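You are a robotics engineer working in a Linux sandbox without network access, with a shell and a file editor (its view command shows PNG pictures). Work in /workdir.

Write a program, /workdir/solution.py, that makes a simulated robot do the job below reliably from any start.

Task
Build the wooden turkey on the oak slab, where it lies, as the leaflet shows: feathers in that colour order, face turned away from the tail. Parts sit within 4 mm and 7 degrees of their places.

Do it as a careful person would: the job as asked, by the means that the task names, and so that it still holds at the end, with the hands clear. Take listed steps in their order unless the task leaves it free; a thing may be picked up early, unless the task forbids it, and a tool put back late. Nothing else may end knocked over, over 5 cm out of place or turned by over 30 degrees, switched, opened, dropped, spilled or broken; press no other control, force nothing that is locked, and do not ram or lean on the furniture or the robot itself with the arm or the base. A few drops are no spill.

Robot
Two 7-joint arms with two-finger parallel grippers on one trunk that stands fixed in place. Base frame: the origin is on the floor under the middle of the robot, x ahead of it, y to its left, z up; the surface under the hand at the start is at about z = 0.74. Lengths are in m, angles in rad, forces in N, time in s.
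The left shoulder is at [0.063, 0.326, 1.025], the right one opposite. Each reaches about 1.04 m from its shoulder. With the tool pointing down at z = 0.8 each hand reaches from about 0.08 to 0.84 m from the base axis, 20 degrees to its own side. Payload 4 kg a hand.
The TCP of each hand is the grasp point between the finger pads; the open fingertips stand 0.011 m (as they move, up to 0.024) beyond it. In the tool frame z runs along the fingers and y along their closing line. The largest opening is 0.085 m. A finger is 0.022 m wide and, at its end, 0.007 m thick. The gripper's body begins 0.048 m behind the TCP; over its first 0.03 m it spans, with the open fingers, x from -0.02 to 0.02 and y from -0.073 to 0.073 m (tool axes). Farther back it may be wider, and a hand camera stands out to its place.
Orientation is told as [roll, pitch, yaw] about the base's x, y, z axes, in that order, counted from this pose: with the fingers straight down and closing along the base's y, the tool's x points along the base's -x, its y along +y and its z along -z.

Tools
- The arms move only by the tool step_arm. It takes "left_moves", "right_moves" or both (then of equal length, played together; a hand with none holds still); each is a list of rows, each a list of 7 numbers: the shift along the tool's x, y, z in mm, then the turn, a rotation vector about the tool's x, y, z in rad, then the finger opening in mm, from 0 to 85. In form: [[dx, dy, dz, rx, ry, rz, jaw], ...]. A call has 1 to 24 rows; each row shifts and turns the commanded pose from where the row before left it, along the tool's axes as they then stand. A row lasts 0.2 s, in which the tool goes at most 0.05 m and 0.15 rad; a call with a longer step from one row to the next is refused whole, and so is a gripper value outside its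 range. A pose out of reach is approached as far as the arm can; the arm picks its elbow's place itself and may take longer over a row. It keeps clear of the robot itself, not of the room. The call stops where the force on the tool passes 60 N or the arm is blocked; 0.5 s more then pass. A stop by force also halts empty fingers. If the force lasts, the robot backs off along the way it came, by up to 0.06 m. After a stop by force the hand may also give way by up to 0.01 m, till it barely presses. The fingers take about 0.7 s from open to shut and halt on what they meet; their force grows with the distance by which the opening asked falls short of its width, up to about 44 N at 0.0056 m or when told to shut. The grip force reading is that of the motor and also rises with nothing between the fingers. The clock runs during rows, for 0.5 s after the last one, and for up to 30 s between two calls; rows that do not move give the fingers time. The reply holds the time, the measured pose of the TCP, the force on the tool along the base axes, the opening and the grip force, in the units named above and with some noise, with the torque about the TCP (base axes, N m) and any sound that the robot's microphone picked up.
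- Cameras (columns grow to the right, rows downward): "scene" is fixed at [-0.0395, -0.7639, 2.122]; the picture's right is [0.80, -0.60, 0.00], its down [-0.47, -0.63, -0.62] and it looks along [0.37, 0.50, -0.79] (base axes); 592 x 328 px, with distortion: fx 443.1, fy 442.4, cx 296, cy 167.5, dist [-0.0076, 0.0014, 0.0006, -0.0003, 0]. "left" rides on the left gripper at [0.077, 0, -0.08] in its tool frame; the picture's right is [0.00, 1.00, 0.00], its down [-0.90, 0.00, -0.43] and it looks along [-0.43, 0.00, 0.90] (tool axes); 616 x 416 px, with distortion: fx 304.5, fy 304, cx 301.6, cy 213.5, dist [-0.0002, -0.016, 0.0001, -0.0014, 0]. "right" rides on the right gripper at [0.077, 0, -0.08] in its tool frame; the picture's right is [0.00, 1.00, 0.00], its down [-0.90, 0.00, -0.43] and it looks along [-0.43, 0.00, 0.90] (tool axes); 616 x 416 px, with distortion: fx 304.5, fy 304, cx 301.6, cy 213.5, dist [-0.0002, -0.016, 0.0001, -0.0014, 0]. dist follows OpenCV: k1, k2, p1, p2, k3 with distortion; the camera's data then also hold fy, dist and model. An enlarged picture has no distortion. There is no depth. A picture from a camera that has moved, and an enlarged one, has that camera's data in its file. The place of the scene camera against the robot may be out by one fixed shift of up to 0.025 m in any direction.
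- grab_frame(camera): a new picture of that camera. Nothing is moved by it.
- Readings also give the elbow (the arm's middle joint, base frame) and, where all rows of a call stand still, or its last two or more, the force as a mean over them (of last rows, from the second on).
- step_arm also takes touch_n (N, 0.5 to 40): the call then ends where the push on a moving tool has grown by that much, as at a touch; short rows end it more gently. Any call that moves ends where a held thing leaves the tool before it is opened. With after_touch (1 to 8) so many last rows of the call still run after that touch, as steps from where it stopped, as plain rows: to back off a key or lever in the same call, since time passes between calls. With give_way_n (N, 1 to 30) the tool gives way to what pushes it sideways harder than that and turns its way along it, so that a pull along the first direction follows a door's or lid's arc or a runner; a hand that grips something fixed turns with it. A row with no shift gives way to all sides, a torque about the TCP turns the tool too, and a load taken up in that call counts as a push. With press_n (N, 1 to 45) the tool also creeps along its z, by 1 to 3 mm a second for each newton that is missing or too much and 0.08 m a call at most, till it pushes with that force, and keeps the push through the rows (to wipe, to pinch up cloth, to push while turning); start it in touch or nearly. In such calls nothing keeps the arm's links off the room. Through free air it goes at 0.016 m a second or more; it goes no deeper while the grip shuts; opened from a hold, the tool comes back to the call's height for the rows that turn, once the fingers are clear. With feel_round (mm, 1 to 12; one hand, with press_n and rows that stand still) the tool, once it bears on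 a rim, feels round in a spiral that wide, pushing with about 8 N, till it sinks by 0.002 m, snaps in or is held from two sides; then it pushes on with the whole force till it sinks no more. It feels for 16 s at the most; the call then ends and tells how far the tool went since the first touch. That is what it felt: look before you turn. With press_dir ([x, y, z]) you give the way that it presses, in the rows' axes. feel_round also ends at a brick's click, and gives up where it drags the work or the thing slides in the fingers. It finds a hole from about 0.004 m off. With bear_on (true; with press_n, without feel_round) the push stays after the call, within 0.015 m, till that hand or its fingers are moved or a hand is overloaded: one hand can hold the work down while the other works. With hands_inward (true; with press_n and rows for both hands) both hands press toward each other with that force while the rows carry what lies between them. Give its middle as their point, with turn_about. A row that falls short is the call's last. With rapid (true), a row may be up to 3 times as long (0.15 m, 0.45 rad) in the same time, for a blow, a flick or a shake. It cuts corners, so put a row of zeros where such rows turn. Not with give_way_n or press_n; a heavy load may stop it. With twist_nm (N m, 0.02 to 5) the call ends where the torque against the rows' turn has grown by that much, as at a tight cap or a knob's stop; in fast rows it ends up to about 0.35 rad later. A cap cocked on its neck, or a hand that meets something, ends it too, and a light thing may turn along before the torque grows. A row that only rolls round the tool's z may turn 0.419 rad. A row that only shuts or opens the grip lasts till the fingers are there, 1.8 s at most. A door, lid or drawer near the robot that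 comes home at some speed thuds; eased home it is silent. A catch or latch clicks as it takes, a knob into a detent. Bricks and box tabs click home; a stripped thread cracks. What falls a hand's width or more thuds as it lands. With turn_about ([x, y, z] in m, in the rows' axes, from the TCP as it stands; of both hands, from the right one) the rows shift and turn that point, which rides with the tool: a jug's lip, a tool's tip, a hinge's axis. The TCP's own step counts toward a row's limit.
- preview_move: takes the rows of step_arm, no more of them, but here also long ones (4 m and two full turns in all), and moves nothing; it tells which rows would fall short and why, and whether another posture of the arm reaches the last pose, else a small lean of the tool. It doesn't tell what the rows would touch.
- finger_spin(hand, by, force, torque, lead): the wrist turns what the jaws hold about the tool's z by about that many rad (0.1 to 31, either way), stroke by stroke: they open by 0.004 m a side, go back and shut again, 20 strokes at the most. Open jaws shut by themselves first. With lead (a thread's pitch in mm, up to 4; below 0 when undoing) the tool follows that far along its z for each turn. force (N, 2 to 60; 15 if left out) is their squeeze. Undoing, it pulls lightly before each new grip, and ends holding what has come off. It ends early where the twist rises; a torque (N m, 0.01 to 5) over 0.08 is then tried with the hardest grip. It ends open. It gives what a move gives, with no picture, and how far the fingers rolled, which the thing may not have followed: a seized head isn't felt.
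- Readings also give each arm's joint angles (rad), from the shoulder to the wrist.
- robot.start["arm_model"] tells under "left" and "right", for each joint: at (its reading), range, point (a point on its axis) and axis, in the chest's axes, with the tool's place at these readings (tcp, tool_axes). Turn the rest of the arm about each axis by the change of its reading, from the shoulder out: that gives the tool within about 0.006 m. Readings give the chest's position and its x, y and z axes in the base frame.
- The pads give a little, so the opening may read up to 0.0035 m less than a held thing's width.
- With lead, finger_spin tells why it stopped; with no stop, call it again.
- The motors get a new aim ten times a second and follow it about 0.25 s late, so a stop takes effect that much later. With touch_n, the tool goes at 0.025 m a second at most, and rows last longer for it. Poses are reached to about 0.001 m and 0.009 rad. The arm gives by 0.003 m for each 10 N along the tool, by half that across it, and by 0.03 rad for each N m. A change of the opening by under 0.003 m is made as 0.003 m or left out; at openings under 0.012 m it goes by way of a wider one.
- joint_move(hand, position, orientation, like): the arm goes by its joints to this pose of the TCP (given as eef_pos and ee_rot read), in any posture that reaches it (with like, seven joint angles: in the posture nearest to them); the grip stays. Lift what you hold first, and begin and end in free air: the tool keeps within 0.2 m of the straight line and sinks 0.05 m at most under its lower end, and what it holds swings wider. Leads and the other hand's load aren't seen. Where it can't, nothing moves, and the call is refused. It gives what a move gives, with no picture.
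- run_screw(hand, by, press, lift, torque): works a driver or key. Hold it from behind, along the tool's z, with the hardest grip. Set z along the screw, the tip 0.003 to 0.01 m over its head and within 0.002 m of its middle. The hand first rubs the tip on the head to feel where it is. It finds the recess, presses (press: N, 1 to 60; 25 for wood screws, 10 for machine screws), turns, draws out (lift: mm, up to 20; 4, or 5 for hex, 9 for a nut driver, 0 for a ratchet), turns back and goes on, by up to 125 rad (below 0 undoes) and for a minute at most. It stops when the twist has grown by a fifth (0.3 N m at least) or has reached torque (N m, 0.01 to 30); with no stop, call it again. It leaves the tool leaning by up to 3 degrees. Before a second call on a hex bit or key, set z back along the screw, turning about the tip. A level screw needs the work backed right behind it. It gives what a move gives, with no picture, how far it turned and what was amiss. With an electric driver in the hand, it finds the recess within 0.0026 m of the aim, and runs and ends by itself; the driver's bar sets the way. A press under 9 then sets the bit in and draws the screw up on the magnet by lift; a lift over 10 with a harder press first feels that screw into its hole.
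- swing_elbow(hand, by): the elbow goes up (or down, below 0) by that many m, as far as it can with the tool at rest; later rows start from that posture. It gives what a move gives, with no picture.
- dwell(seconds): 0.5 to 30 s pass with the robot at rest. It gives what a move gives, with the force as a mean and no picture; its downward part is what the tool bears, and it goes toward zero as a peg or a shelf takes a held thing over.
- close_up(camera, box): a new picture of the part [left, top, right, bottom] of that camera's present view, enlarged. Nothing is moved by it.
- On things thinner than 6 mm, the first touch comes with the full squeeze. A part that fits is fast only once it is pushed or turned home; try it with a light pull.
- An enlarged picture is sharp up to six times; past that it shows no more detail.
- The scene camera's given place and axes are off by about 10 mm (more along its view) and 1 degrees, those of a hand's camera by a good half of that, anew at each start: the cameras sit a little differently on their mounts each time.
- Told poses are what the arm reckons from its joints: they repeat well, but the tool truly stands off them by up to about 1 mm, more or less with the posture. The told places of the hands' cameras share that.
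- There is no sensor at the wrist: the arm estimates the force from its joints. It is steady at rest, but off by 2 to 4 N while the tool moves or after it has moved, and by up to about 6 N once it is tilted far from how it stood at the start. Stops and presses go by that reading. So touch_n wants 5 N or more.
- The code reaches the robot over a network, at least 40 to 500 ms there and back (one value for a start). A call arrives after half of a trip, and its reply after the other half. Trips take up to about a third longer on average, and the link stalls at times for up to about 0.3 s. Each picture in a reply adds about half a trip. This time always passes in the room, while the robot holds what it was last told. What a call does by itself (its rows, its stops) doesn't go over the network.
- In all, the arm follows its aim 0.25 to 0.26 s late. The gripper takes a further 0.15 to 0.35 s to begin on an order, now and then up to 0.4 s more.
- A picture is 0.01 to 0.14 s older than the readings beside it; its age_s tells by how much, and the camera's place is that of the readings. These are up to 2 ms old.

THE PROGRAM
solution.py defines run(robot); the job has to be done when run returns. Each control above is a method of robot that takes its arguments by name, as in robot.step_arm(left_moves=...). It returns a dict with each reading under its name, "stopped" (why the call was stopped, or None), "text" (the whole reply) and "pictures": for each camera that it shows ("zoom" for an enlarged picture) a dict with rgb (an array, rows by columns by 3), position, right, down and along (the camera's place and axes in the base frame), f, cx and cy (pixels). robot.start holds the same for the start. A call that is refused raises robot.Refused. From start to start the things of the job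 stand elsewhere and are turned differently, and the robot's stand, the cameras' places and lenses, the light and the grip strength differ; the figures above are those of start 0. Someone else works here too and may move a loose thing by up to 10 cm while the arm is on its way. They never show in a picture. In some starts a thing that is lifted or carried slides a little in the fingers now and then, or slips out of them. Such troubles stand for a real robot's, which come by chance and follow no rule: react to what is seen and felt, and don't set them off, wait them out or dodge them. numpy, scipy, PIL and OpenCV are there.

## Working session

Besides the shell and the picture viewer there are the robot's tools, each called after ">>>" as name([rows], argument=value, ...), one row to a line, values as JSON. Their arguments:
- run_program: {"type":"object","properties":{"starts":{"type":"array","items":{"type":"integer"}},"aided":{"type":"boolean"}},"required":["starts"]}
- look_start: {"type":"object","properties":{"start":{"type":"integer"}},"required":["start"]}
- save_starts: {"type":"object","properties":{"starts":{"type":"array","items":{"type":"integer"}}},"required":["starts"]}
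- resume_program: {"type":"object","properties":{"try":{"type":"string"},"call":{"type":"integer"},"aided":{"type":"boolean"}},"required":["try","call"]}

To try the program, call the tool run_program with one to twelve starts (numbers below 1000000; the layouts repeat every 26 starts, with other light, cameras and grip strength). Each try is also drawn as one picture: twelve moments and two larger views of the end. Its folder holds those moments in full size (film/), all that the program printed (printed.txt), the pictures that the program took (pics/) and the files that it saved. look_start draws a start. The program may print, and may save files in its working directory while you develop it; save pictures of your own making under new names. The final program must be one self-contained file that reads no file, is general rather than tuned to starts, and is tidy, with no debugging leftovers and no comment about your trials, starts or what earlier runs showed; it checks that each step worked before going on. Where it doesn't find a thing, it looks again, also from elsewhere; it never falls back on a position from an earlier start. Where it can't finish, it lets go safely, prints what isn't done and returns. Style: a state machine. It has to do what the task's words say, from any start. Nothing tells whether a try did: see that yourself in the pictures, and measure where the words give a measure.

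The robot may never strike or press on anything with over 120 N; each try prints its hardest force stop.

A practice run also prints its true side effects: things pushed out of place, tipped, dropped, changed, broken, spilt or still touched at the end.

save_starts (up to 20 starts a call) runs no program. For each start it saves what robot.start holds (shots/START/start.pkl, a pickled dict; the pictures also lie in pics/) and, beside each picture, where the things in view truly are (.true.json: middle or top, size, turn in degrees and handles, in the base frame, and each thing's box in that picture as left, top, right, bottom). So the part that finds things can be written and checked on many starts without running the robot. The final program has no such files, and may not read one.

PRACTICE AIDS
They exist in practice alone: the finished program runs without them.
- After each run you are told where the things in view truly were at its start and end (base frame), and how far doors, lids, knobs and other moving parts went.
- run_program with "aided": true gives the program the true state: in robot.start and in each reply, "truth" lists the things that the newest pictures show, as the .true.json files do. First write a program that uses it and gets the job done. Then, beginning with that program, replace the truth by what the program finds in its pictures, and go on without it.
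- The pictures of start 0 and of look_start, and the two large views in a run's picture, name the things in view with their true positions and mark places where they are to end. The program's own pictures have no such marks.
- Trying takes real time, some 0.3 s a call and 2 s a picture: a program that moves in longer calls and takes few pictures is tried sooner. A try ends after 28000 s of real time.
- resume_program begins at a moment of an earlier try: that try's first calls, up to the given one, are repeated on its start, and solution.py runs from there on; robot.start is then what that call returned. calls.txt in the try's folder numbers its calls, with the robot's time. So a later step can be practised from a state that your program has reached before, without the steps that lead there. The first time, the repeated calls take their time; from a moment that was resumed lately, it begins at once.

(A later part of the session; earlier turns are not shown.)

View /workdir/runs/004_start2/film.png

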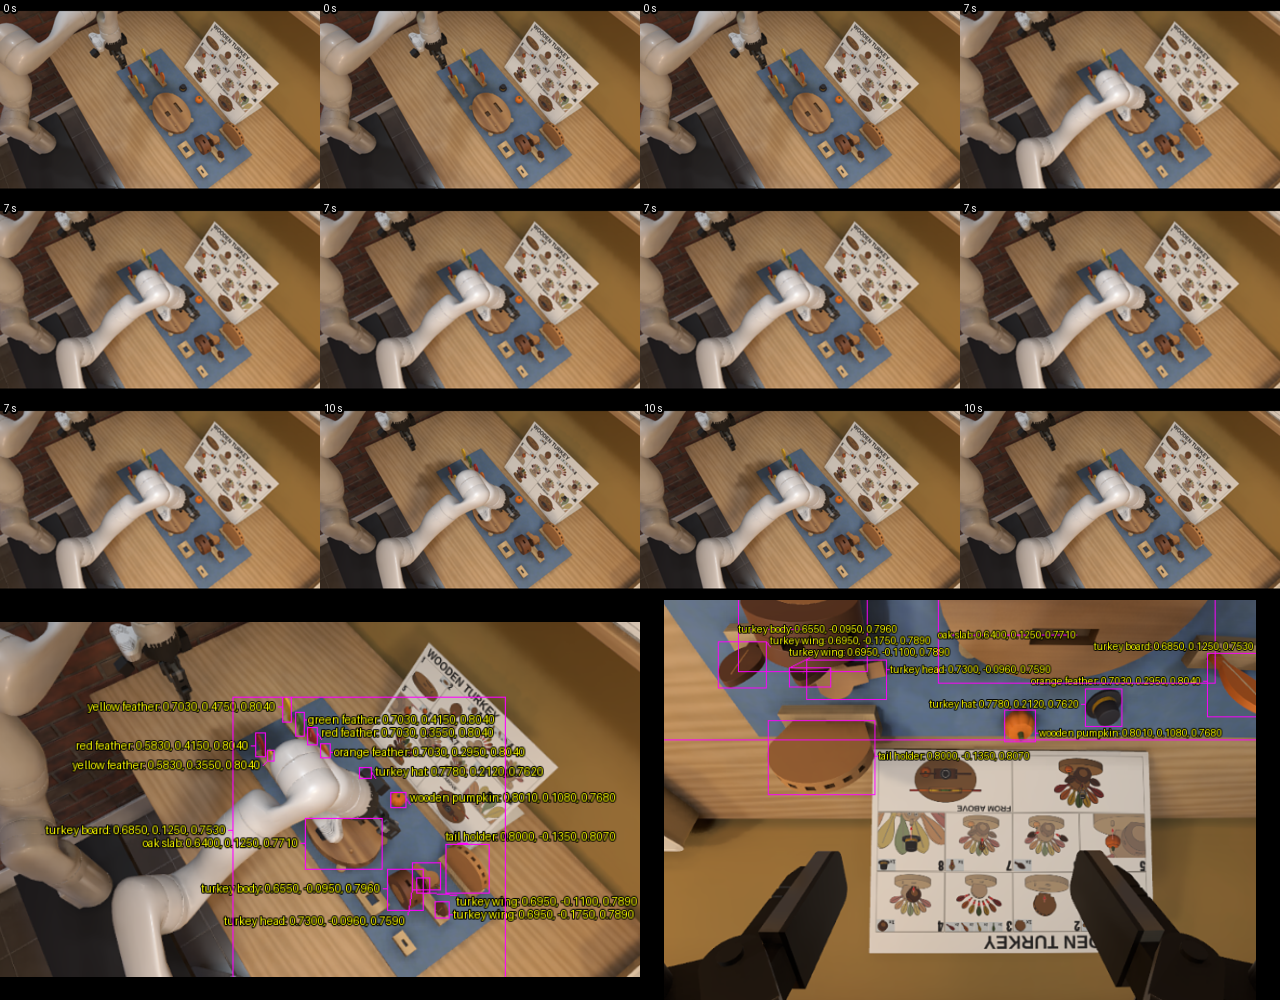

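```bash
cd /workdir; python3 -c "
import cv2,numpy as np
ims=[cv2.imread(f'runs/004_start2/leaf{i}_zoom.png')[::-1,::-1] for i in (4,3,2,1)]
print(ims[0].shape)
cv2.imwrite('v/a.png',np.vstack([np.hstack(ims[:2]),np.hstack(ims[2:])]))
"; cat runs/004_start2/pics/007_zoom.json; cat runs/004_start2/pics/005_right.json
```

```text
(417, 616, 3)
{"position": [0.5323, 0.025, 1.0561], "right": [0.0014, 1.0, -0.0018], "down": [0.5498, 0.0007, 0.8353], "along": [0.8353, -0.0021, -0.5498], "f": 887.3, "cx": 595.3, "cy": 631.5, "age_s": 0.04}{"position": [0.5323, 0.025, 1.0559], "right": [0.0013, 1.0, -0.002], "down": [0.5499, 0.0009, 0.8352], "along": [0.8352, -0.0022, -0.5499], "f": 304.5, "cx": 301.6, "cy": 213.5, "fy": 304.0, "dist": [-0.0002, -0.016, 0.0001, -0.0014, 0], "model": "radial", "age_s": 0.032}
```

View /workdir/v/a.png

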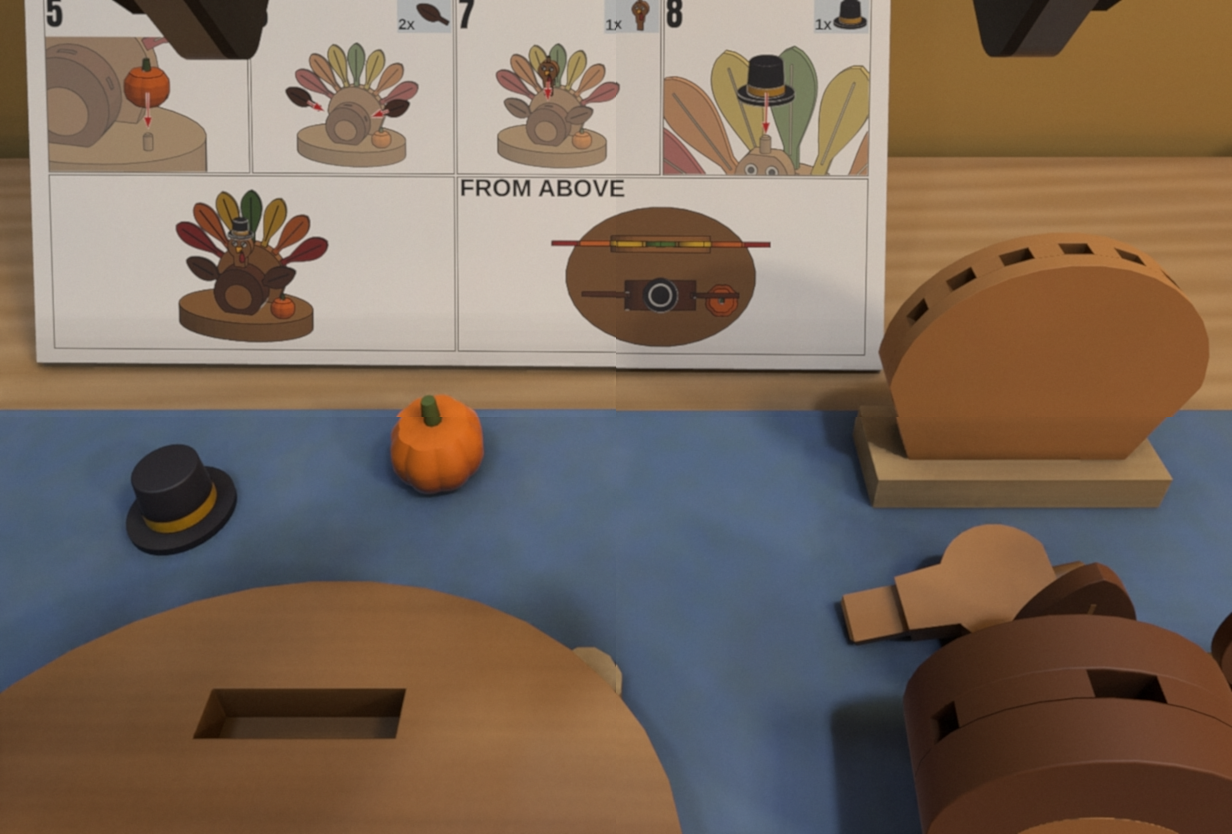

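```bash
mkdir -p /workdir/dev; cd /workdir/dev; cat > base0.py <<'E'
import numpy as np, pickle, cv2, time
from scipy.spatial.transform import Rotation as Rot
R0=np.diag([-1.,1,-1])
def pose(r,h):
    return np.array(r[h+'_eef_pos']), Rot.from_euler('xyz',r[h+'_ee_rot']).as_matrix()@R0
def ori(roll=0,pitch=0,yaw=0): return Rot.from_euler('xyz',[roll,pitch,yaw],degrees=True).as_matrix()@R0
def rod(a,t):
    K=np.array([[0,-a[2],a[1]],[a[2],0,-a[0]],[-a[1],a[0],0]])
    return np.eye(3)+np.sin(t)*K+(1-np.cos(t))*K@K
class Kin:
    def __init__(s,start,h):
        m=start['arm_model'][h]; s.at=np.array(m['at']); s.lim=np.array(m['range'])
        c=np.array(start['chest position']); s.pt=np.array(m['point'])+c; s.ax=np.array(m['axis']); s.ax/=np.linalg.norm(s.ax,axis=1)[:,None]
        s.tcp=np.array(m['tcp'])+c; s.R=np.array(m['tool_axes']).T
    def fk(s,q):
        R=np.eye(3);t=np.zeros(3);P=[];A=[]
        for i in range(7):
            P.append(R@s.pt[i]+t);A.append(R@s.ax[i])
            Q=rod(s.ax[i],q[i]-s.at[i]); t=t+R@(s.pt[i]-Q@s.pt[i]); R=R@Q
        return R@s.tcp+t,R@s.R,np.array(P),np.array(A)
    def ik(s,p,R,q0,it=60):
        q=np.array(q0,float)
        for k in range(it):
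            x,Q,P,A=s.fk(q)
            e=np.r_[p-x,0.3*Rot.from_matrix(R@Q.T).as_rotvec()]
            J=np.vstack([np.cross(A,x-P).T,0.3*A.T])
            Ji=J.T@np.linalg.inv(J@J.T+1e-4*np.eye(6))
            g=np.zeros(7); g[2]=-0.3*q[2]
            d=Ji@e+(np.eye(7)-Ji@J)@g*(k<it-15)
            d*=min(1,0.3/np.abs(d).max()); q=np.clip(q+d,s.lim[:,0]+0.05,s.lim[:,1]-0.05)
        return q,np.linalg.norm(e)
    def best(s,p,R):
        out=[]
        az=np.arctan2(p[1]-s.pt[1][1],p[0]-s.pt[1][0])
        for j7 in (-2,0,2):
            q,e=s.ik(p,R,[az*s.ax[0][2],0.6,0,1.3,0,1.2,j7])
            out.append((e*1000+abs(q[2])+0.3*abs(q[4])+0.05*abs(q[6]),e,q))
        return min(out,key=lambda o:o[0])[1:]
CAM=np.array([0.077,0,-0.08]); CAMR=np.array([[0,1,0],[-0.9025,0,-0.4308],[-0.4308,0,0.9025]]).T
def look_pose(target,dist,elev,az,flip=False,off=-12):
    """camera looks at target from elevation elev, travelling along azimuth az"""
    e,a=np.radians([elev,az]); al=np.array([np.cos(e)*np.cos(a),np.cos(e)*np.sin(a),-np.sin(e)])
    right=np.array([-np.sin(a),np.cos(a),0])*(-1 if flip else 1)
    C=np.c_[right,np.cross(al,right),al]@rod(np.array([1.,0,0]),np.radians(off))
    R=C@CAMR.T; R=Rot.from_matrix(R).as_matrix()
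    return np.array(target)-dist*al-R@CAM,R
class B:
    def __init__(s,robot):
        s.r=robot; s.last=robot.start; s.n=0
        if 'arm_model' in robot.start: s.k={h:Kin(robot.start,h) for h in('left','right')}
        s.jaw={'left':85,'right':85}
    def go(s,h,p,R,jaw=None,step=0.04,**kw):
        if jaw is not None: s.jaw[h]=jaw
        jaw=s.jaw[h]
        p0,Ra=pose(s.last,h); p=np.array(p)
        rv=Rot.from_matrix(Ra.T@R).as_rotvec()
        n=int(max(np.linalg.norm(p-p0)/step,np.linalg.norm(rv)/0.13))+1
        rows=[];Rc=Ra
        for i in range(n):
            rows.append([*(Rc.T@(p-p0)/n*1000),*(rv/n),jaw]); Rc=Rc@Rot.from_rotvec(rv/n).as_matrix()
        rows=[[float(x) for x in r] for r in rows]
        for i in range(0,n,24):
            s.last=s.r.step_arm(**{h+'_moves':rows[i:i+24]},**kw)
        s.rep(h,p,R)
    def rep(s,h,p,R):
        x,Q=pose(s.last,h)
        print(h,'t',s.last['time_s'],'err',np.round((x-p)*1000,1),np.round(np.degrees(Rot.from_matrix(Q@R.T).as_rotvec()),2),'q',s.last[h+'_joint angles'],'F',s.last[h+'_force'],'op',s.last[h+'_opening'],s.last['stopped'],[l for l in s.last['text'].split('\n') if ':' not in l[:22] and 'joints allow' not in l])
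    def jm(s,h,p,R):
        e,q=s.k[h].best(p,R)
        print('jm',np.round(p,3),round(e,4),np.round(q,2))
        try:
            s.last=s.r.joint_move(hand=h,position=[float(x) for x in p],orientation=[float(x) for x in Rot.from_matrix(R@R0).as_euler('xyz')],like=[float(x) for x in q])
        except s.r.Refused as ex:
            print('refused',ex); return False
        s.rep(h,p,R); return True
    def save(s,r,name,h):
        for k,p in r['pictures'].items():
            p=dict(p); p['tool']=pose(s.last,h); p['hand']=h; p['truth']=r.get('truth'); p['keys']=list(r)
            pickle.dump(p,open(f'{name}.pkl','wb'))
    def full(s,h,name):
        r=s.r.grab_frame(camera=h); s.save(r,name,h); s.pic=r['pictures'][h]
    def zoom(s,h,pt,size,name):
        p=s.pic; d=np.array(pt)-p['position']; z=d@p['along']
        u=p['cx']+p['f']*(d@p['right'])/z; v=p['cy']+p['f']*(d@p['down'])/z
        hh=max(size*p['f']/z/2,35); w=hh*616/416
        u=np.clip(u,w,616-w); v=np.clip(v,hh,416-hh)
        r=s.r.close_up(camera=h,box=[int(u-w),int(v-hh),int(u+w),int(v+hh)]); s.save(r,name,h)
E
cat > look1.py <<'E'
def run(robot):
    b=B(robot); T={t['name']:np.array(t['centre']) for t in robot.start['truth']}
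    S=T['oak slab']*[1,1,0]
    def view(h,name,tg,dist,elev,az,zooms,flip=False):
        p,R=look_pose(tg,dist,elev,az,flip)
        x,Q=pose(b.last,h)
        if x[2]<0.95: b.go(h,[x[0],x[1],0.97],Q)
        up=np.array([0,0,max(0,0.97-p[2])])
        if not b.jm(h,p+up,R): return
        b.go(h,p,R)
        b.last=robot.dwell(seconds=0.5)
        b.full(h,name)
        for i,(pt,sz) in enumerate(zooms): b.zoom(h,pt,sz,f'{name}_{i}')
    b.go('left',[0.4,0.5,1.05],ori())
    tail=T['tail holder']; body=T['turkey body']; head=T['turkey head']
    sl=S+[0,0,0.778]
    view('right','slabA',sl,0.26,88,0,[(sl,0.19),(sl+[0.04,0,0],0.06),(sl+[-0.02,0,0],0.06),(sl+[-0.02,-0.07,0],0.06)])
    view('right','slabB',sl,0.28,50,20,[(sl,0.19),(sl+[-0.02,-0.07,0],0.06),(T['turkey hat'],0.06),(T['wooden pumpkin'],0.06)])
    view('right','tailA',tail,0.30,30,0,[(tail,0.14),(S+[0.055,-0.27,0.79],0.11),(head,0.1)])
    view('right','tailB',tail+[0,0,0.03],0.24,75,0,[(tail+[0,0,0.04],0.1),(S+[0.055,-0.27,0.79],0.09),(head,0.1)])
    view('right','stands',S+[-0.05,-0.25,0.76],0.25,88,0,[(S+[-0.055,-0.19,0.76],0.07),(S+[-0.055,-0.31,0.76],0.06),(head,0.1)])
    view('right','bodyA',body,0.25,88,0,[(body+[0,0,0.03],0.1)])
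    view('right','bodyB',body,0.28,30,-58,[(body,0.12)])
    view('right','bodyC',body,0.28,35,32,[(body,0.12)])
    view('right','bodyD',body,0.28,35,122,[(body,0.12)],flip=True)
    b.jm('right',np.array([0.4,-0.45,1.05]),ori())
    fe=S+[-0.057,0.23,0.805]
    view('left','feathA',fe,0.28,30,0,[(fe,0.13),(fe+[0,0,-0.04],0.05),(fe+[0.12,0.03,0],0.17)])
    view('left','feathB',fe,0.25,88,0,[(fe,0.13)])
    lf=S+[0.28,0,0.88]
    view('left','leaf',lf,0.38,25,-10,[(lf,0.33),(lf+[0.03,0.07,0.07],0.13),(lf+[0.03,-0.07,0.07],0.13),(lf+[0,0.07,0.0],0.13),(lf+[0,-0.07,0.0],0.13),(lf+[-0.03,0.07,-0.08],0.12),(lf+[-0.03,-0.07,-0.08],0.12)])
E
cat base0.py look1.py > ../solution.py
```

```text
(no output)
```

>>> run_program(starts=[8], aided=true)

```text
start 8: the program ran to its end; ended at 132 s after 69 calls; force stops 0; side effects: none; picture: runs/005_start8/film.png
truly, at the start (base frame, m): tail holder middle [0.75, -0.285, 0.807], turned -90.0 degrees; red feather middle [0.533, 0.265, 0.804], turned -90.0 degrees; orange feather middle [0.653, 0.145, 0.804], turned -90.0 degrees; yellow feather middle [0.533, 0.205, 0.804], turned -90.0 degrees; green feather middle [0.653, 0.265, 0.804], turned -90.0 degrees; yellow feather middle [0.653, 0.325, 0.804], turned -90.0 degrees; orange feather middle [0.533, 0.145, 0.804], turned -90.0 degrees; red feather middle [0.653, 0.205, 0.804], turned -90.0 degrees; turkey body middle [0.553, -0.421, 0.788], turned 32.0 degrees; turkey wing middle [0.645, -0.26, 0.789], turned -90.0 degrees; turkey wing middle [0.645, -0.325, 0.789], turned -90.0 degrees; turkey head middle [0.635, -0.199, 0.758], turned 25.0 degrees; turkey hat middle [0.714, 0.001, 0.762], turned 175.0 degrees; wooden pumpkin middle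 [0.748, -0.065, 0.768], turned 10.0 degrees; oak slab middle [0.59, -0.025, 0.771], turned -90.0 degrees; turkey board middle [0.635, -0.025, 0.753], turned -90.0 degrees
truly, at the end (base frame, m): tail holder middle [0.75, -0.285, 0.807], turned -90.0 degrees; red feather middle [0.533, 0.265, 0.804], turned -90.0 degrees; green feather middle [0.653, 0.265, 0.804], turned -90.0 degrees; yellow feather middle [0.653, 0.325, 0.804], turned -90.0 degrees; red feather middle [0.653, 0.205, 0.804], turned -90.0 degrees; turkey body middle [0.553, -0.421, 0.788], turned 32.0 degrees; turkey wing middle [0.645, -0.26, 0.789], turned -90.0 degrees; turkey wing middle [0.645, -0.325, 0.789], turned -90.0 degrees; turkey head middle [0.635, -0.199, 0.758], turned 25.0 degrees; turkey hat middle [0.714, 0.001, 0.762], turned 175.0 degrees; wooden pumpkin middle [0.748, -0.065, 0.768], turned 10.0 degrees; oak slab middle [0.59, -0.025, 0.771], turned -90.0 degrees; turkey board middle [0.635, -0.025, 0.753], turned -90.0 degrees; turkey leaflet middle [0.913, -0.038, 0.873], turned -91.0 degrees
 0.88]
right t 84.3 err [ 0.7 -0.3  0. ] [-0.03  0.08 -0.18] q [0.59, 0.387, -0.016, 2.011, 0.979, 1.072, 0.881] F [0.0, -1.0, 1.3] op 0.0853 None []
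right t 85.3 err [-1.1 -0.1 -0.3] [-0.13  0.01  0.22] q [0.604, 0.469, -0.002, 2.068, 1.051, 0.991, 0.747] F [0.9, -0.8, 2.1] op 0.0853 None []
right t 88.1 err [0.7 0.5 0.1] [ 0.1   0.06 -0.  ] q [0.586, 0.382, -0.023, 2.018, 0.983, 1.066, 0.88] F [0.2, -0.4, 0.1] op 0.0853 None []
jm [ 0.452 -0.484  0.97 ] 0.0 [-0.88  0.3   0.    2.08 -0.96  0.93 -1.04]
right t 94.6 err [ 0.1  0.1 -0.4] [ 0.05 -0.24  0.12] q [-0.836, 0.295, 0.058, 2.08, -0.977, 0.944, -1.018] F [-1.5, 1.2, 0.9] op 0.0853 None []
right t 95.5 err [-0.8 -0.3 -0.1] [ 0.16  0.31 -0.11] q [-0.873, 0.358, 0.009, 2.117, -1.026, 0.876, -0.934] F [-0.6, 0.2, 2.6] op 0.0853 None []
right t 98.0 err [-0.1 -0.3 -0.8] [-0.13  0.05 -0.08] q [-0.857, 0.293, 0.028, 2.077, -0.962, 0.934, -1.042] F [-0.8, -0.3, -0.7] op 0.0853 None []
jm [ 0.65  -0.576  0.97 ] 0.4472 [-0.61  1.89  0.03  0.08 -0.96  1.99 -3.  ]
refused it found no way there; nothing moved
jm [ 0.4  -0.45  1.05] 0.0 [-0.34  0.14  0.    1.7   0.    1.31 -2.8 ]
right t 104.2 err [ 0.2 -0.5  0.5] [ 0.17 -0.17  0.  ] q [-0.318, 0.134, 0.033, 1.7, -0.009, 1.306, -2.789] F [-0.5, -0.2, -0.7] op 0.0853 None []
jm [0.402 0.205 0.97 ] 0.0515 [ 0.79 -0.01 -0.02  2.48  1.63  0.55  0.88]
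left t 111.4 err [ 0.1 -0.   0.6] [0.36 0.19 0.2 ] q [-0.543, 0.222, -1.503, 2.527, 1.616, 0.822, 0.892] F [-3.8, 2.3, 0.9] op 0.0853 None []
left t 112.2 err [ 0.6 -1.5 22.4] [0.28 0.19 0.12] q [-0.497, 0.26, -1.492, 2.531, 1.621, 0.873, 0.874] F [-4.2, 1.1, 1.9] op 0.0853 None ['left hand out of reach, approached as far as the arm can: row 1 (row 1: joint 4 at its end (1 is at the shoulder); short by 0.023 m and 0.017 rad)']
jm [0.584 0.205 0.97 ] 0.0 [ 0.21  0.76 -0.    0.99 -0.04  1.59  2.94]
left t 121.3 err [0.2 0.5 0.3] [-0.11  0.06 -0.09] q [0.18, 0.763, -0.063, 0.99, -0.003, 1.587, 2.915] F [0.3, -0.1, 0.4] op 0.0853 None []
left t 122.2 err [-0.7 -0.2  0. ] [-0.11  0.06 -0.09] q [0.18, 0.764, -0.065, 1.014, -0.002, 1.56, 2.913] F [-0.6, -1.3, 1.8] op 0.0853 None []
jm [0.64  0.016 1.051] 0.0 [ 0.67  0.42 -0.    1.71  1.15  0.42  1.7 ]
left t 128.3 err [ 0.3 -0.5 -0.2] [0.02 0.09 0.2 ] q [0.679, 0.417, 0.01, 1.709, 1.141, 0.419, 1.705] F [-4.0, 2.6, 2.0] op 0.0853 None []
left t 129.1 err [-0.5 -0.2 -0.1] [-0.05  0.1  -0.52] q [0.675, 0.412, 0.009, 1.716, 1.145, 0.408, 1.709] F [-3.4, 2.3, 2.7] op 0.0853 None []
```

```bash
cd /workdir; cat > dev/show.py <<'E'
import sys,pickle,cv2,numpy as np
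# show.py dir cols name...
d=sys.argv[1]; cols=int(sys.argv[2]); ims=[]
for n in sys.argv[3:]:
    p=pickle.load(open(f'{d}/{n}.pkl','rb')); im=p['rgb'][:,:,::-1].copy()
    if p['down'][2]>0: im=im[::-1,::-1].copy()
    im=cv2.resize(im,(616,416)); cv2.putText(im,n,(4,14),0,0.5,(255,255,255),1); ims.append(im)
while len(ims)%cols: ims.append(ims[0]*0)
cv2.imwrite('/workdir/v/a.png',np.vstack([np.hstack(ims[i:i+cols]) for i in range(0,len(ims),cols)]))
E
python3 dev/show.py runs/005_start8 3 leaf_0 leaf_1 leaf_2 leaf_3 leaf_4 leaf_5 leaf_6 feathA_0 feathA_1
```

```text
(no output)
```

View /workdir/v/a.png

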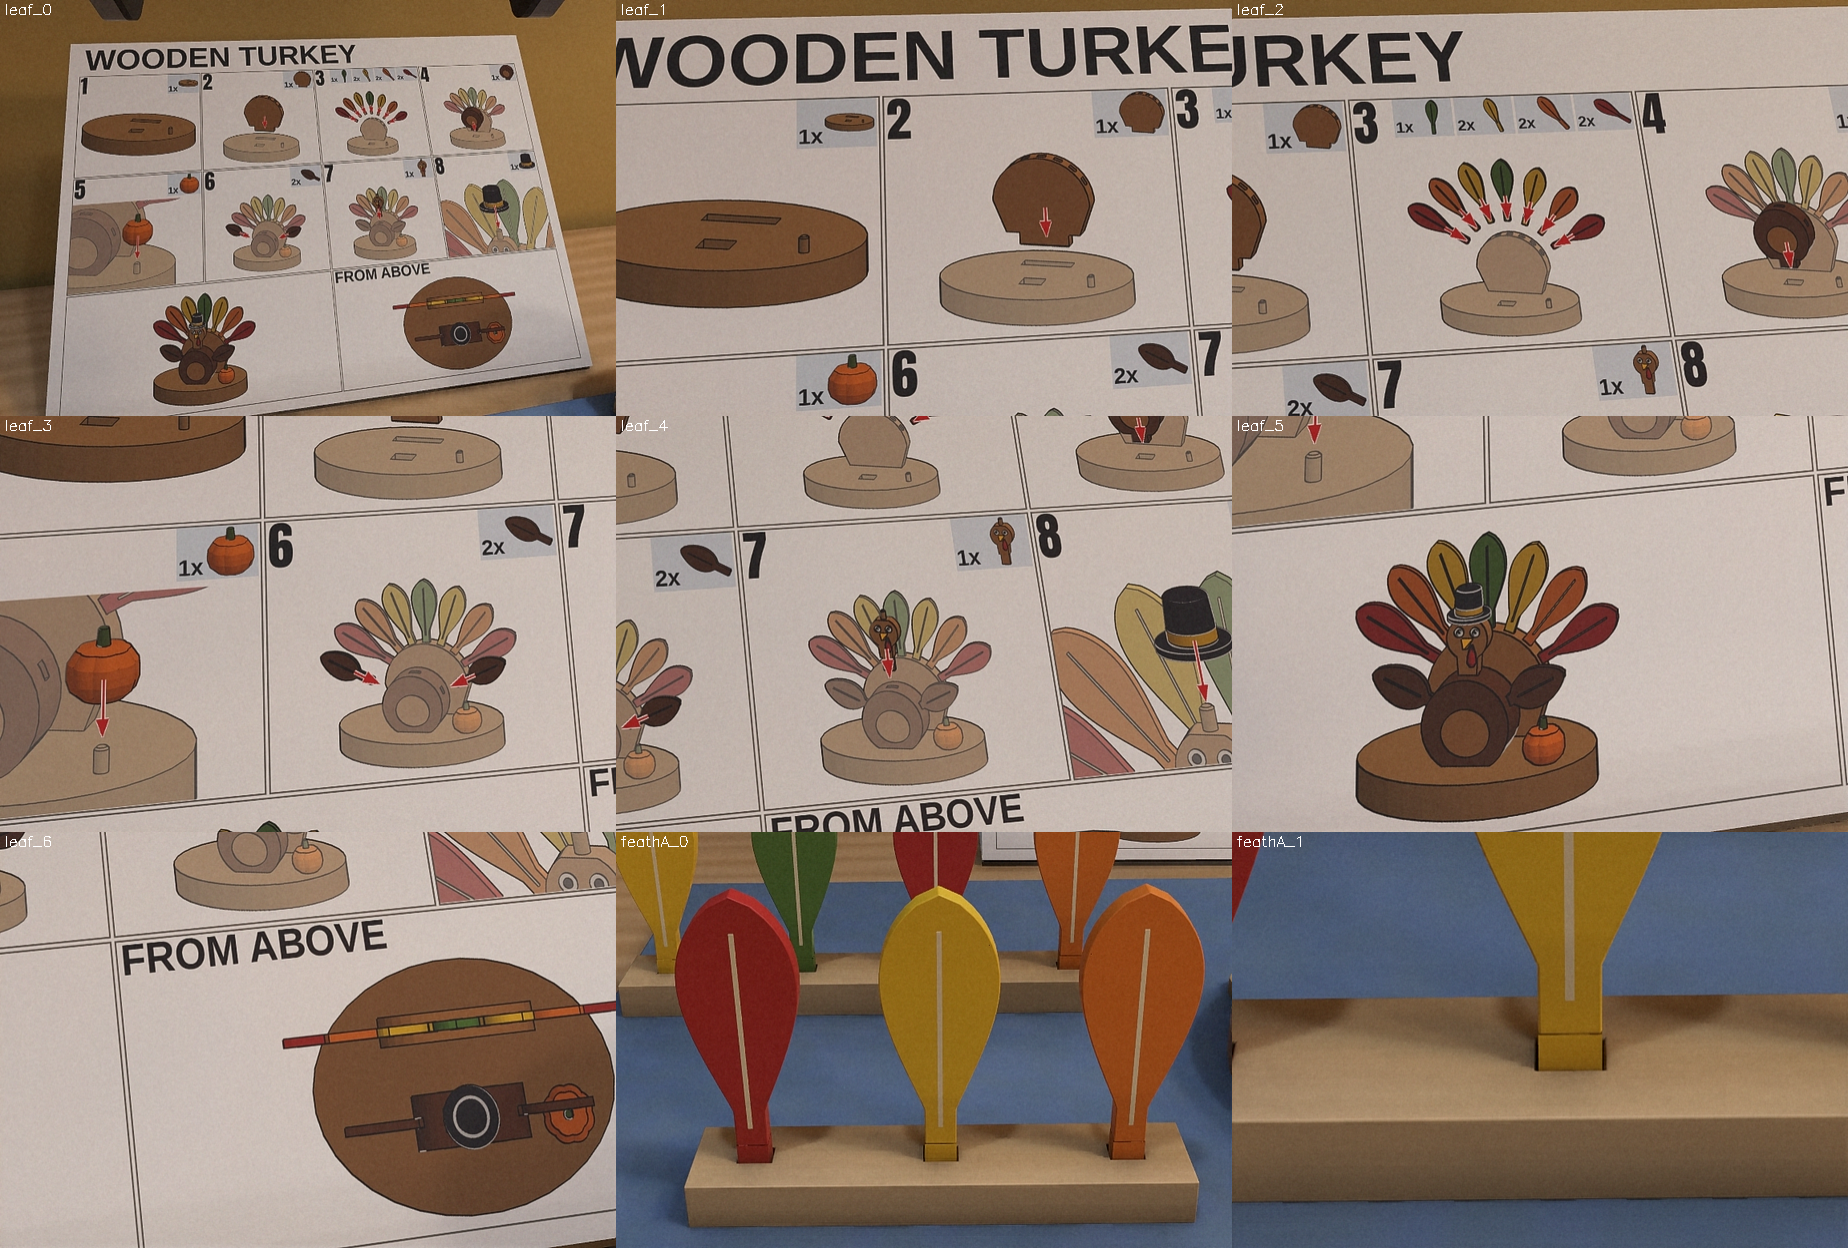

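```bash
cd /workdir; python3 dev/show.py runs/005_start8 3 slabA_0 slabA_1 slabA_2 slabB_1 slabB_2 slabB_3 tailA_0 tailA_1 tailB_0 ; cp v/a.png v/b.png; python3 dev/show.py runs/005_start8 3 tailB_1 tailA_2 stands_2 stands_0 stands_1 bodyA_0 bodyB_0 bodyC_0 feathB_0
```

```text
Traceback (most recent call last):
  File "/workdir/dev/show.py", line 5, in <module>
    p=pickle.load(open(f'{d}/{n}.pkl','rb')); im=p['rgb'][:,:,::-1].copy()
                  ~~~~^^^^^^^^^^^^^^^^^^^^^
FileNotFoundError: [Errno 2] No such file or directory: 'runs/005_start8/slabA_0.pkl'
Traceback (most recent call last):
  File "/workdir/dev/show.py", line 5, in <module>
    p=pickle.load(open(f'{d}/{n}.pkl','rb')); im=p['rgb'][:,:,::-1].copy()
                  ~~~~^^^^^^^^^^^^^^^^^^^^^
FileNotFoundError: [Errno 2] No such file or directory: 'runs/005_start8/tailB_1.pkl'
```

View /workdir/v/b.png

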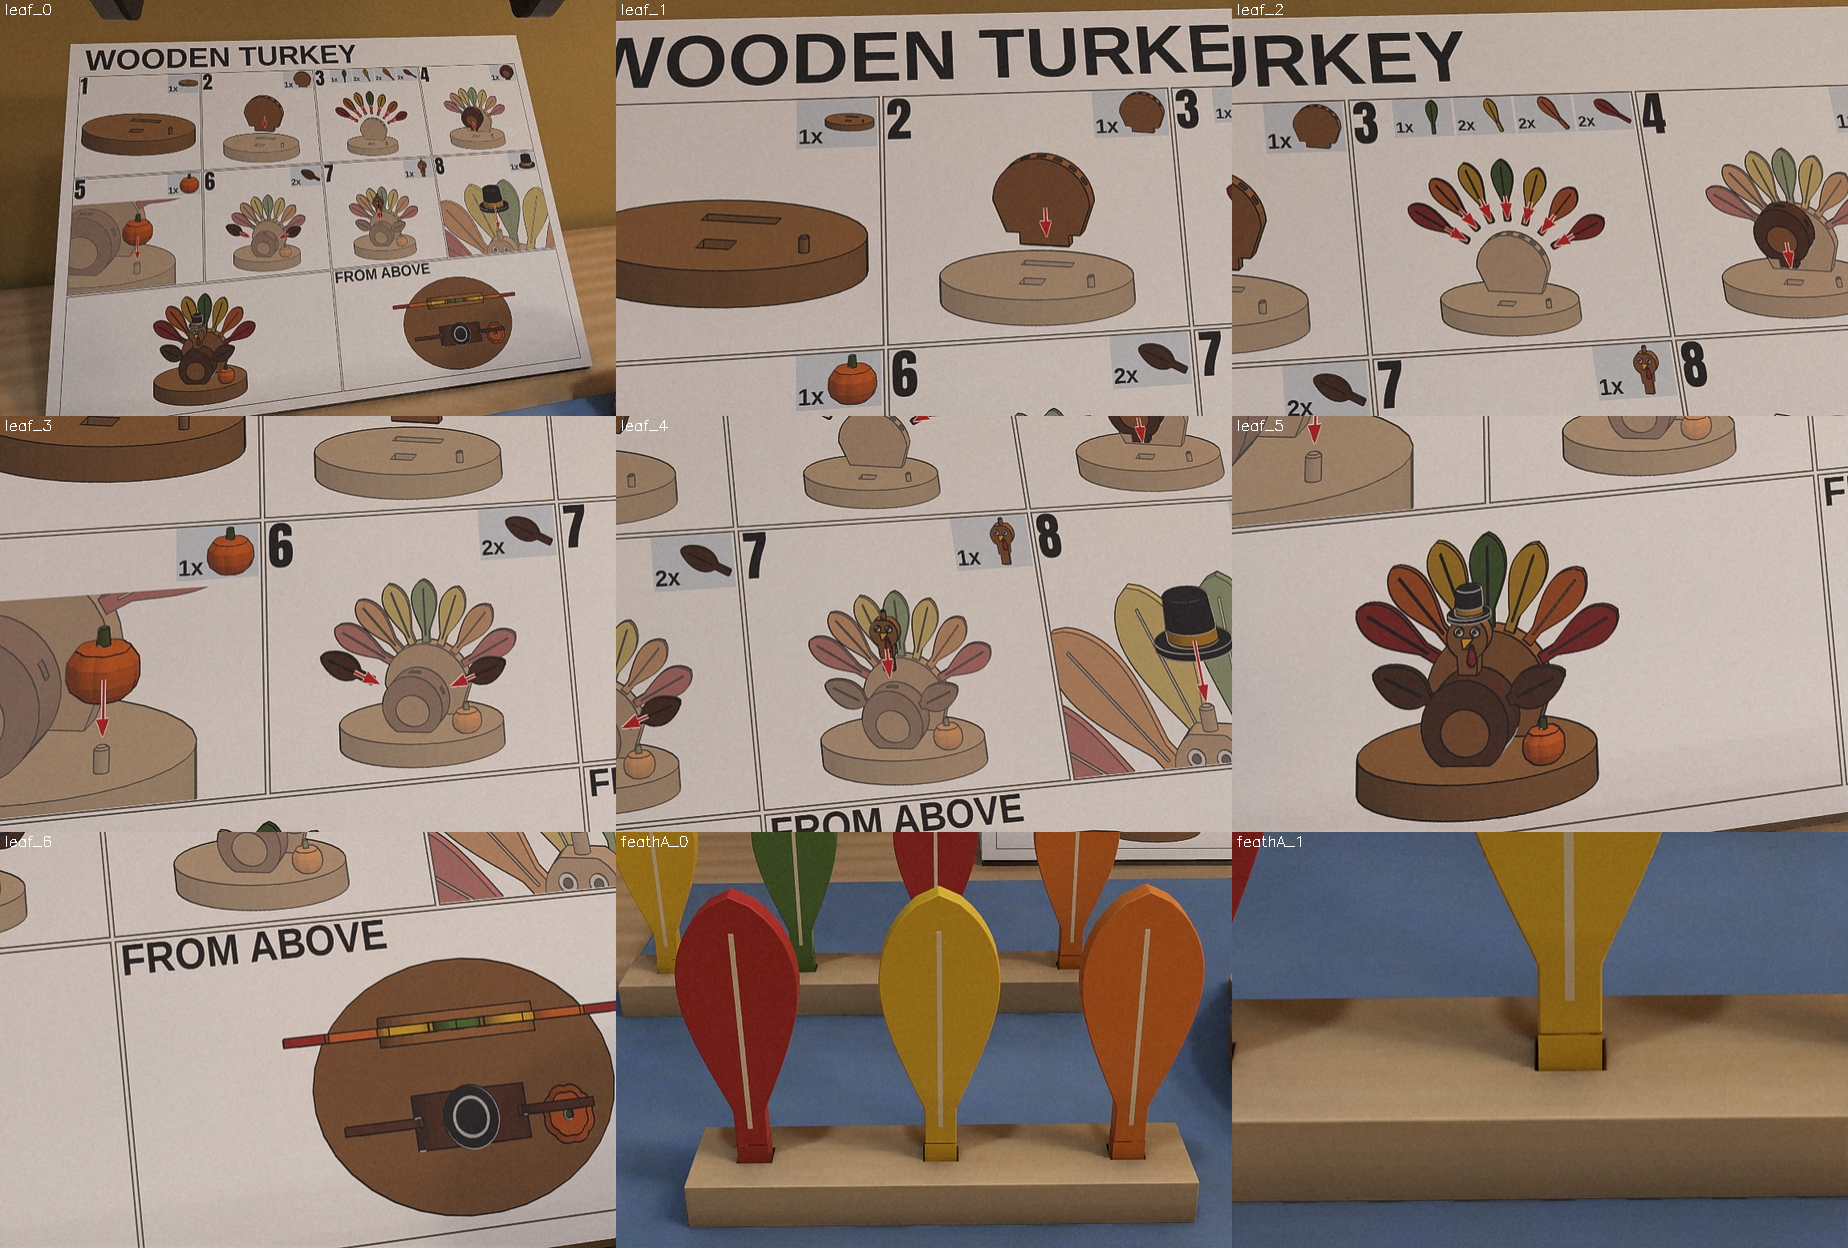

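View /workdir/v/a.png

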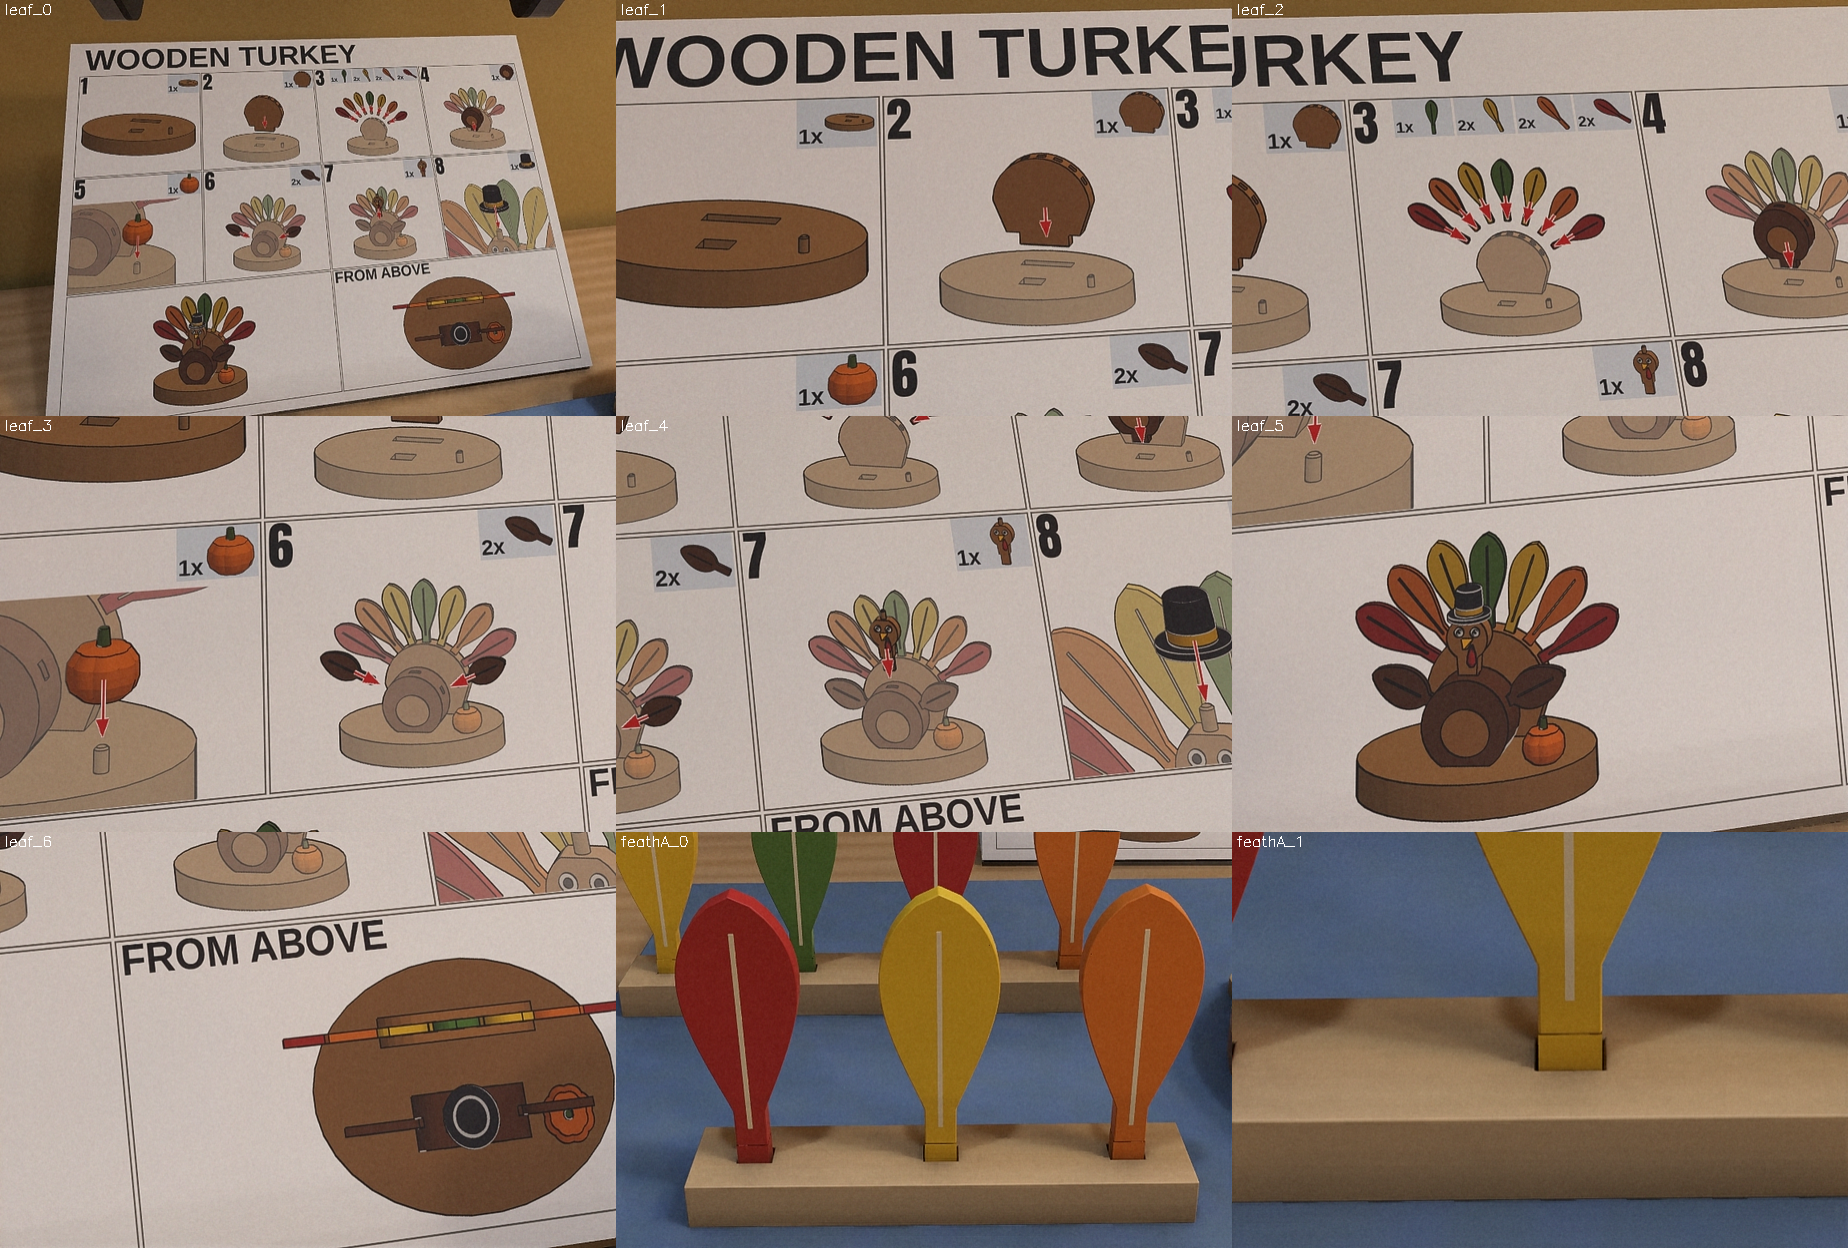

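```bash
cd /workdir; ls runs/005_start8 | tr '\n' ' '; ls runs/005_start8/pics | wc -l;  ls runs/005_start8/pics | grep png | tr '\n' ' '; du -sh runs/005_start8; df -h . | tail -1; cut -c1-200 runs/005_start8/printed.txt | head -24
```

```text
bodyA.pkl bodyA_0.pkl bodyB.pkl bodyB_0.pkl bodyC.pkl bodyC_0.pkl calls.txt feathA.pkl feathA_0.pkl feathA_1.pkl feathA_2.pkl feathB.pkl feathB_0.pkl film film.png leaf.pkl leaf_0.pkl leaf_1.pkl leaf_2.pkl leaf_3.pkl leaf_4.pkl leaf_5.pkl leaf_6.pkl pics printed.txt slabB.pkl slabB_0.pkl slabB_1.pkl slabB_2.pkl slabB_3.pkl solution.py stands.pkl stands_0.pkl stands_1.pkl stands_2.pkl tailA.pkl tailA_0.pkl tailA_1.pkl tailA_2.pkl 72
000_left.png 000_right.png 000_scene.png 007_right.png 008_zoom.png 009_zoom.png 010_zoom.png 011_zoom.png 016_right.png 017_zoom.png 018_zoom.png 019_zoom.png 025_right.png 026_zoom.png 027_zoom.png 028_zoom.png 034_right.png 035_zoom.png 041_right.png 042_zoom.png 048_right.png 049_zoom.png 058_left.png 059_zoom.png 060_zoom.png 061_zoom.png 066_left.png 067_zoom.png 072_left.png 073_zoom.png 074_zoom.png 075_zoom.png 076_zoom.png 077_zoom.png 078_zoom.png 079_zoom.png 41M	runs/005_start8
/dev/vda        252G  1.5G   80G   2% /
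left t 2.5 err [-0.5  0.5 -0.7] [-0.11 -0.11 -0.  ] q [-1.379, 0.52, -1.417, 1.62, 0.517, 1.45, 3.061] F [-0.4, 0.2, 0.7] op 0.0853 None []
jm [ 0.64  -0.025  0.97 ] 0.1091 [ 0.43  1.34  0.08  0.08 -0.19  1.99  2.62]
refused it found no way there; nothing moved
jm [ 0.519 -0.051  0.97 ] 0.0 [ 0.61  0.34 -0.    1.81  0.22  0.55  2.72]
right t 6.8 err [-0.1 -0.2  0.1] [-0.1  -0.02 -0.05] q [0.569, 0.344, -0.056, 1.813, 0.267, 0.552, 2.676] F [0.3, -1.1, 2.6] op 0.0853 None []
right t 7.7 err [ 0.1 -0.3 -0.3] [-0.1  -0.02 -0.17] q [0.576, 0.367, -0.047, 1.84, 0.284, 0.506, 2.653] F [-1.8, 0.6, 2.5] op 0.0853 None []
jm [ 0.601 -0.285  0.97 ] 0.0 [ 0.15  0.29  0.02  2.17 -0.65 -0.16 -2.6 ]
right t 26.2 err [ 0.3  0.2 -0.2] [-0.04 -0.16  0.24] q [0.15, 0.295, 0.017, 2.168, -0.611, -0.157, -2.628] F [-1.3, -0.1, 0.3] op 0.0853 None []
right t 27.1 err [-0.7 -0.5 -0.3] [ 0.    0.19 -0.29] q [0.119, 0.323, -0.024, 2.183, -0.593, -0.201, -2.653] F [-1.2, -1.6, 2.3] op 0.0853 None []
jm [ 0.767 -0.285  0.991] 0.1534 [ 0.03  1.3   0.21  0.08 -0.27  1.99 -3.  ]
refused it found no way there; nothing moved
jm [ 0.591 -0.275  0.97 ] 0.0023 [ 0.04  0.75 -0.1   1.01  0.05  1.58  3.  ]
right t 46.5 err [-0.1  0.1 -0.1] [ 0.17 -0.    0.08] q [0.035, 0.754, -0.122, 1.011, 0.054, 1.578, 3.005] F [-0.5, 0.3, 0.5] op 0.0853 None []
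right t 47.6 err [ 0.5  0.1 -0.3] [ 0.11 -0.    0.09] q [0.002, 0.799, -0.188, 1.11, 0.105, 1.442, 2.972] F [0.7, -0.7, 2.7] op 0.0853 None []
right t 50.9 err [-0.6 -0.2  0.4] [ 0.06  0.   -0.01] q [0.0, 0.757, -0.199, 1.012, 0.103, 1.58, 2.976] F [1.3, -0.7, 1.2] op 0.0853 None []
jm [ 0.604 -0.421  0.97 ] 0.0 [-0.15  0.8   0.    0.92  0.03  1.63 -2.99]
right t 68.8 err [ 0.3 -0.3  0.1] [ 0.11 -0.    0.09] q [-0.136, 0.798, 0.042, 0.918, 0.002, 1.625, -2.972] F [0.0, -0.3, 1.4] op 0.0853 None []
right t 69.7 err [-0.3  1.  -0.5] [ 0.11 -0.    0.09] q [-0.131, 0.81, 0.047, 0.977, -0.002, 1.553, -2.974] F [-0.3, -1.5, 1.6] op 0.0853 None []
right t 72.3 err [-0.3 -0.5 -0.3] [ 0.   -0.11  0.  ] q [-0.129, 0.794, 0.052, 0.925, -0.005, 1.62, -2.969] F [0.0, 0.1, -1.3] op 0.0853 None []
jm [ 0.483 -0.31   0.97 ] 0.0 [ 0.6   0.38 -0.    2.01  0.98  1.06  0.88]
right t 84.3 err [ 0.7 -0.3  0. ] [-0.03  0.08 -0.18] q [0.59, 0.387, -0.016, 2.011, 0.979, 1.072, 0.881] F [0.0, -1.0, 1.3] op 0.0853 None []
right t 85.3 err [-1.1 -0.1 -0.3] [-0.13  0.01  0.22] q [0.604, 0.469, -0.002, 2.068, 1.051, 0.991, 0.747] F [0.9, -0.8, 2.1] op 0.0853 None []
right t 88.1 err [0.7 0.5 0.1] [ 0.1   0.06 -0.  ] q [0.586, 0.382, -0.023, 2.018, 0.983, 1.066, 0.88] F [0.2, -0.4, 0.1] op 0.0853 None []
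jm [ 0.452 -0.484  0.97 ] 0.0 [-0.88  0.3   0.    2.08 -0.96  0.93 -1.04]
```

```bash
cd /workdir; python3 dev/show.py runs/005_start8 3 slabB_0 slabB_1 slabB_2 tailA_0 tailA_1 stands_2 stands_0 stands_1 bodyA_0 bodyB_0 bodyC_0 feathB_0
```

```text
(no output)
```

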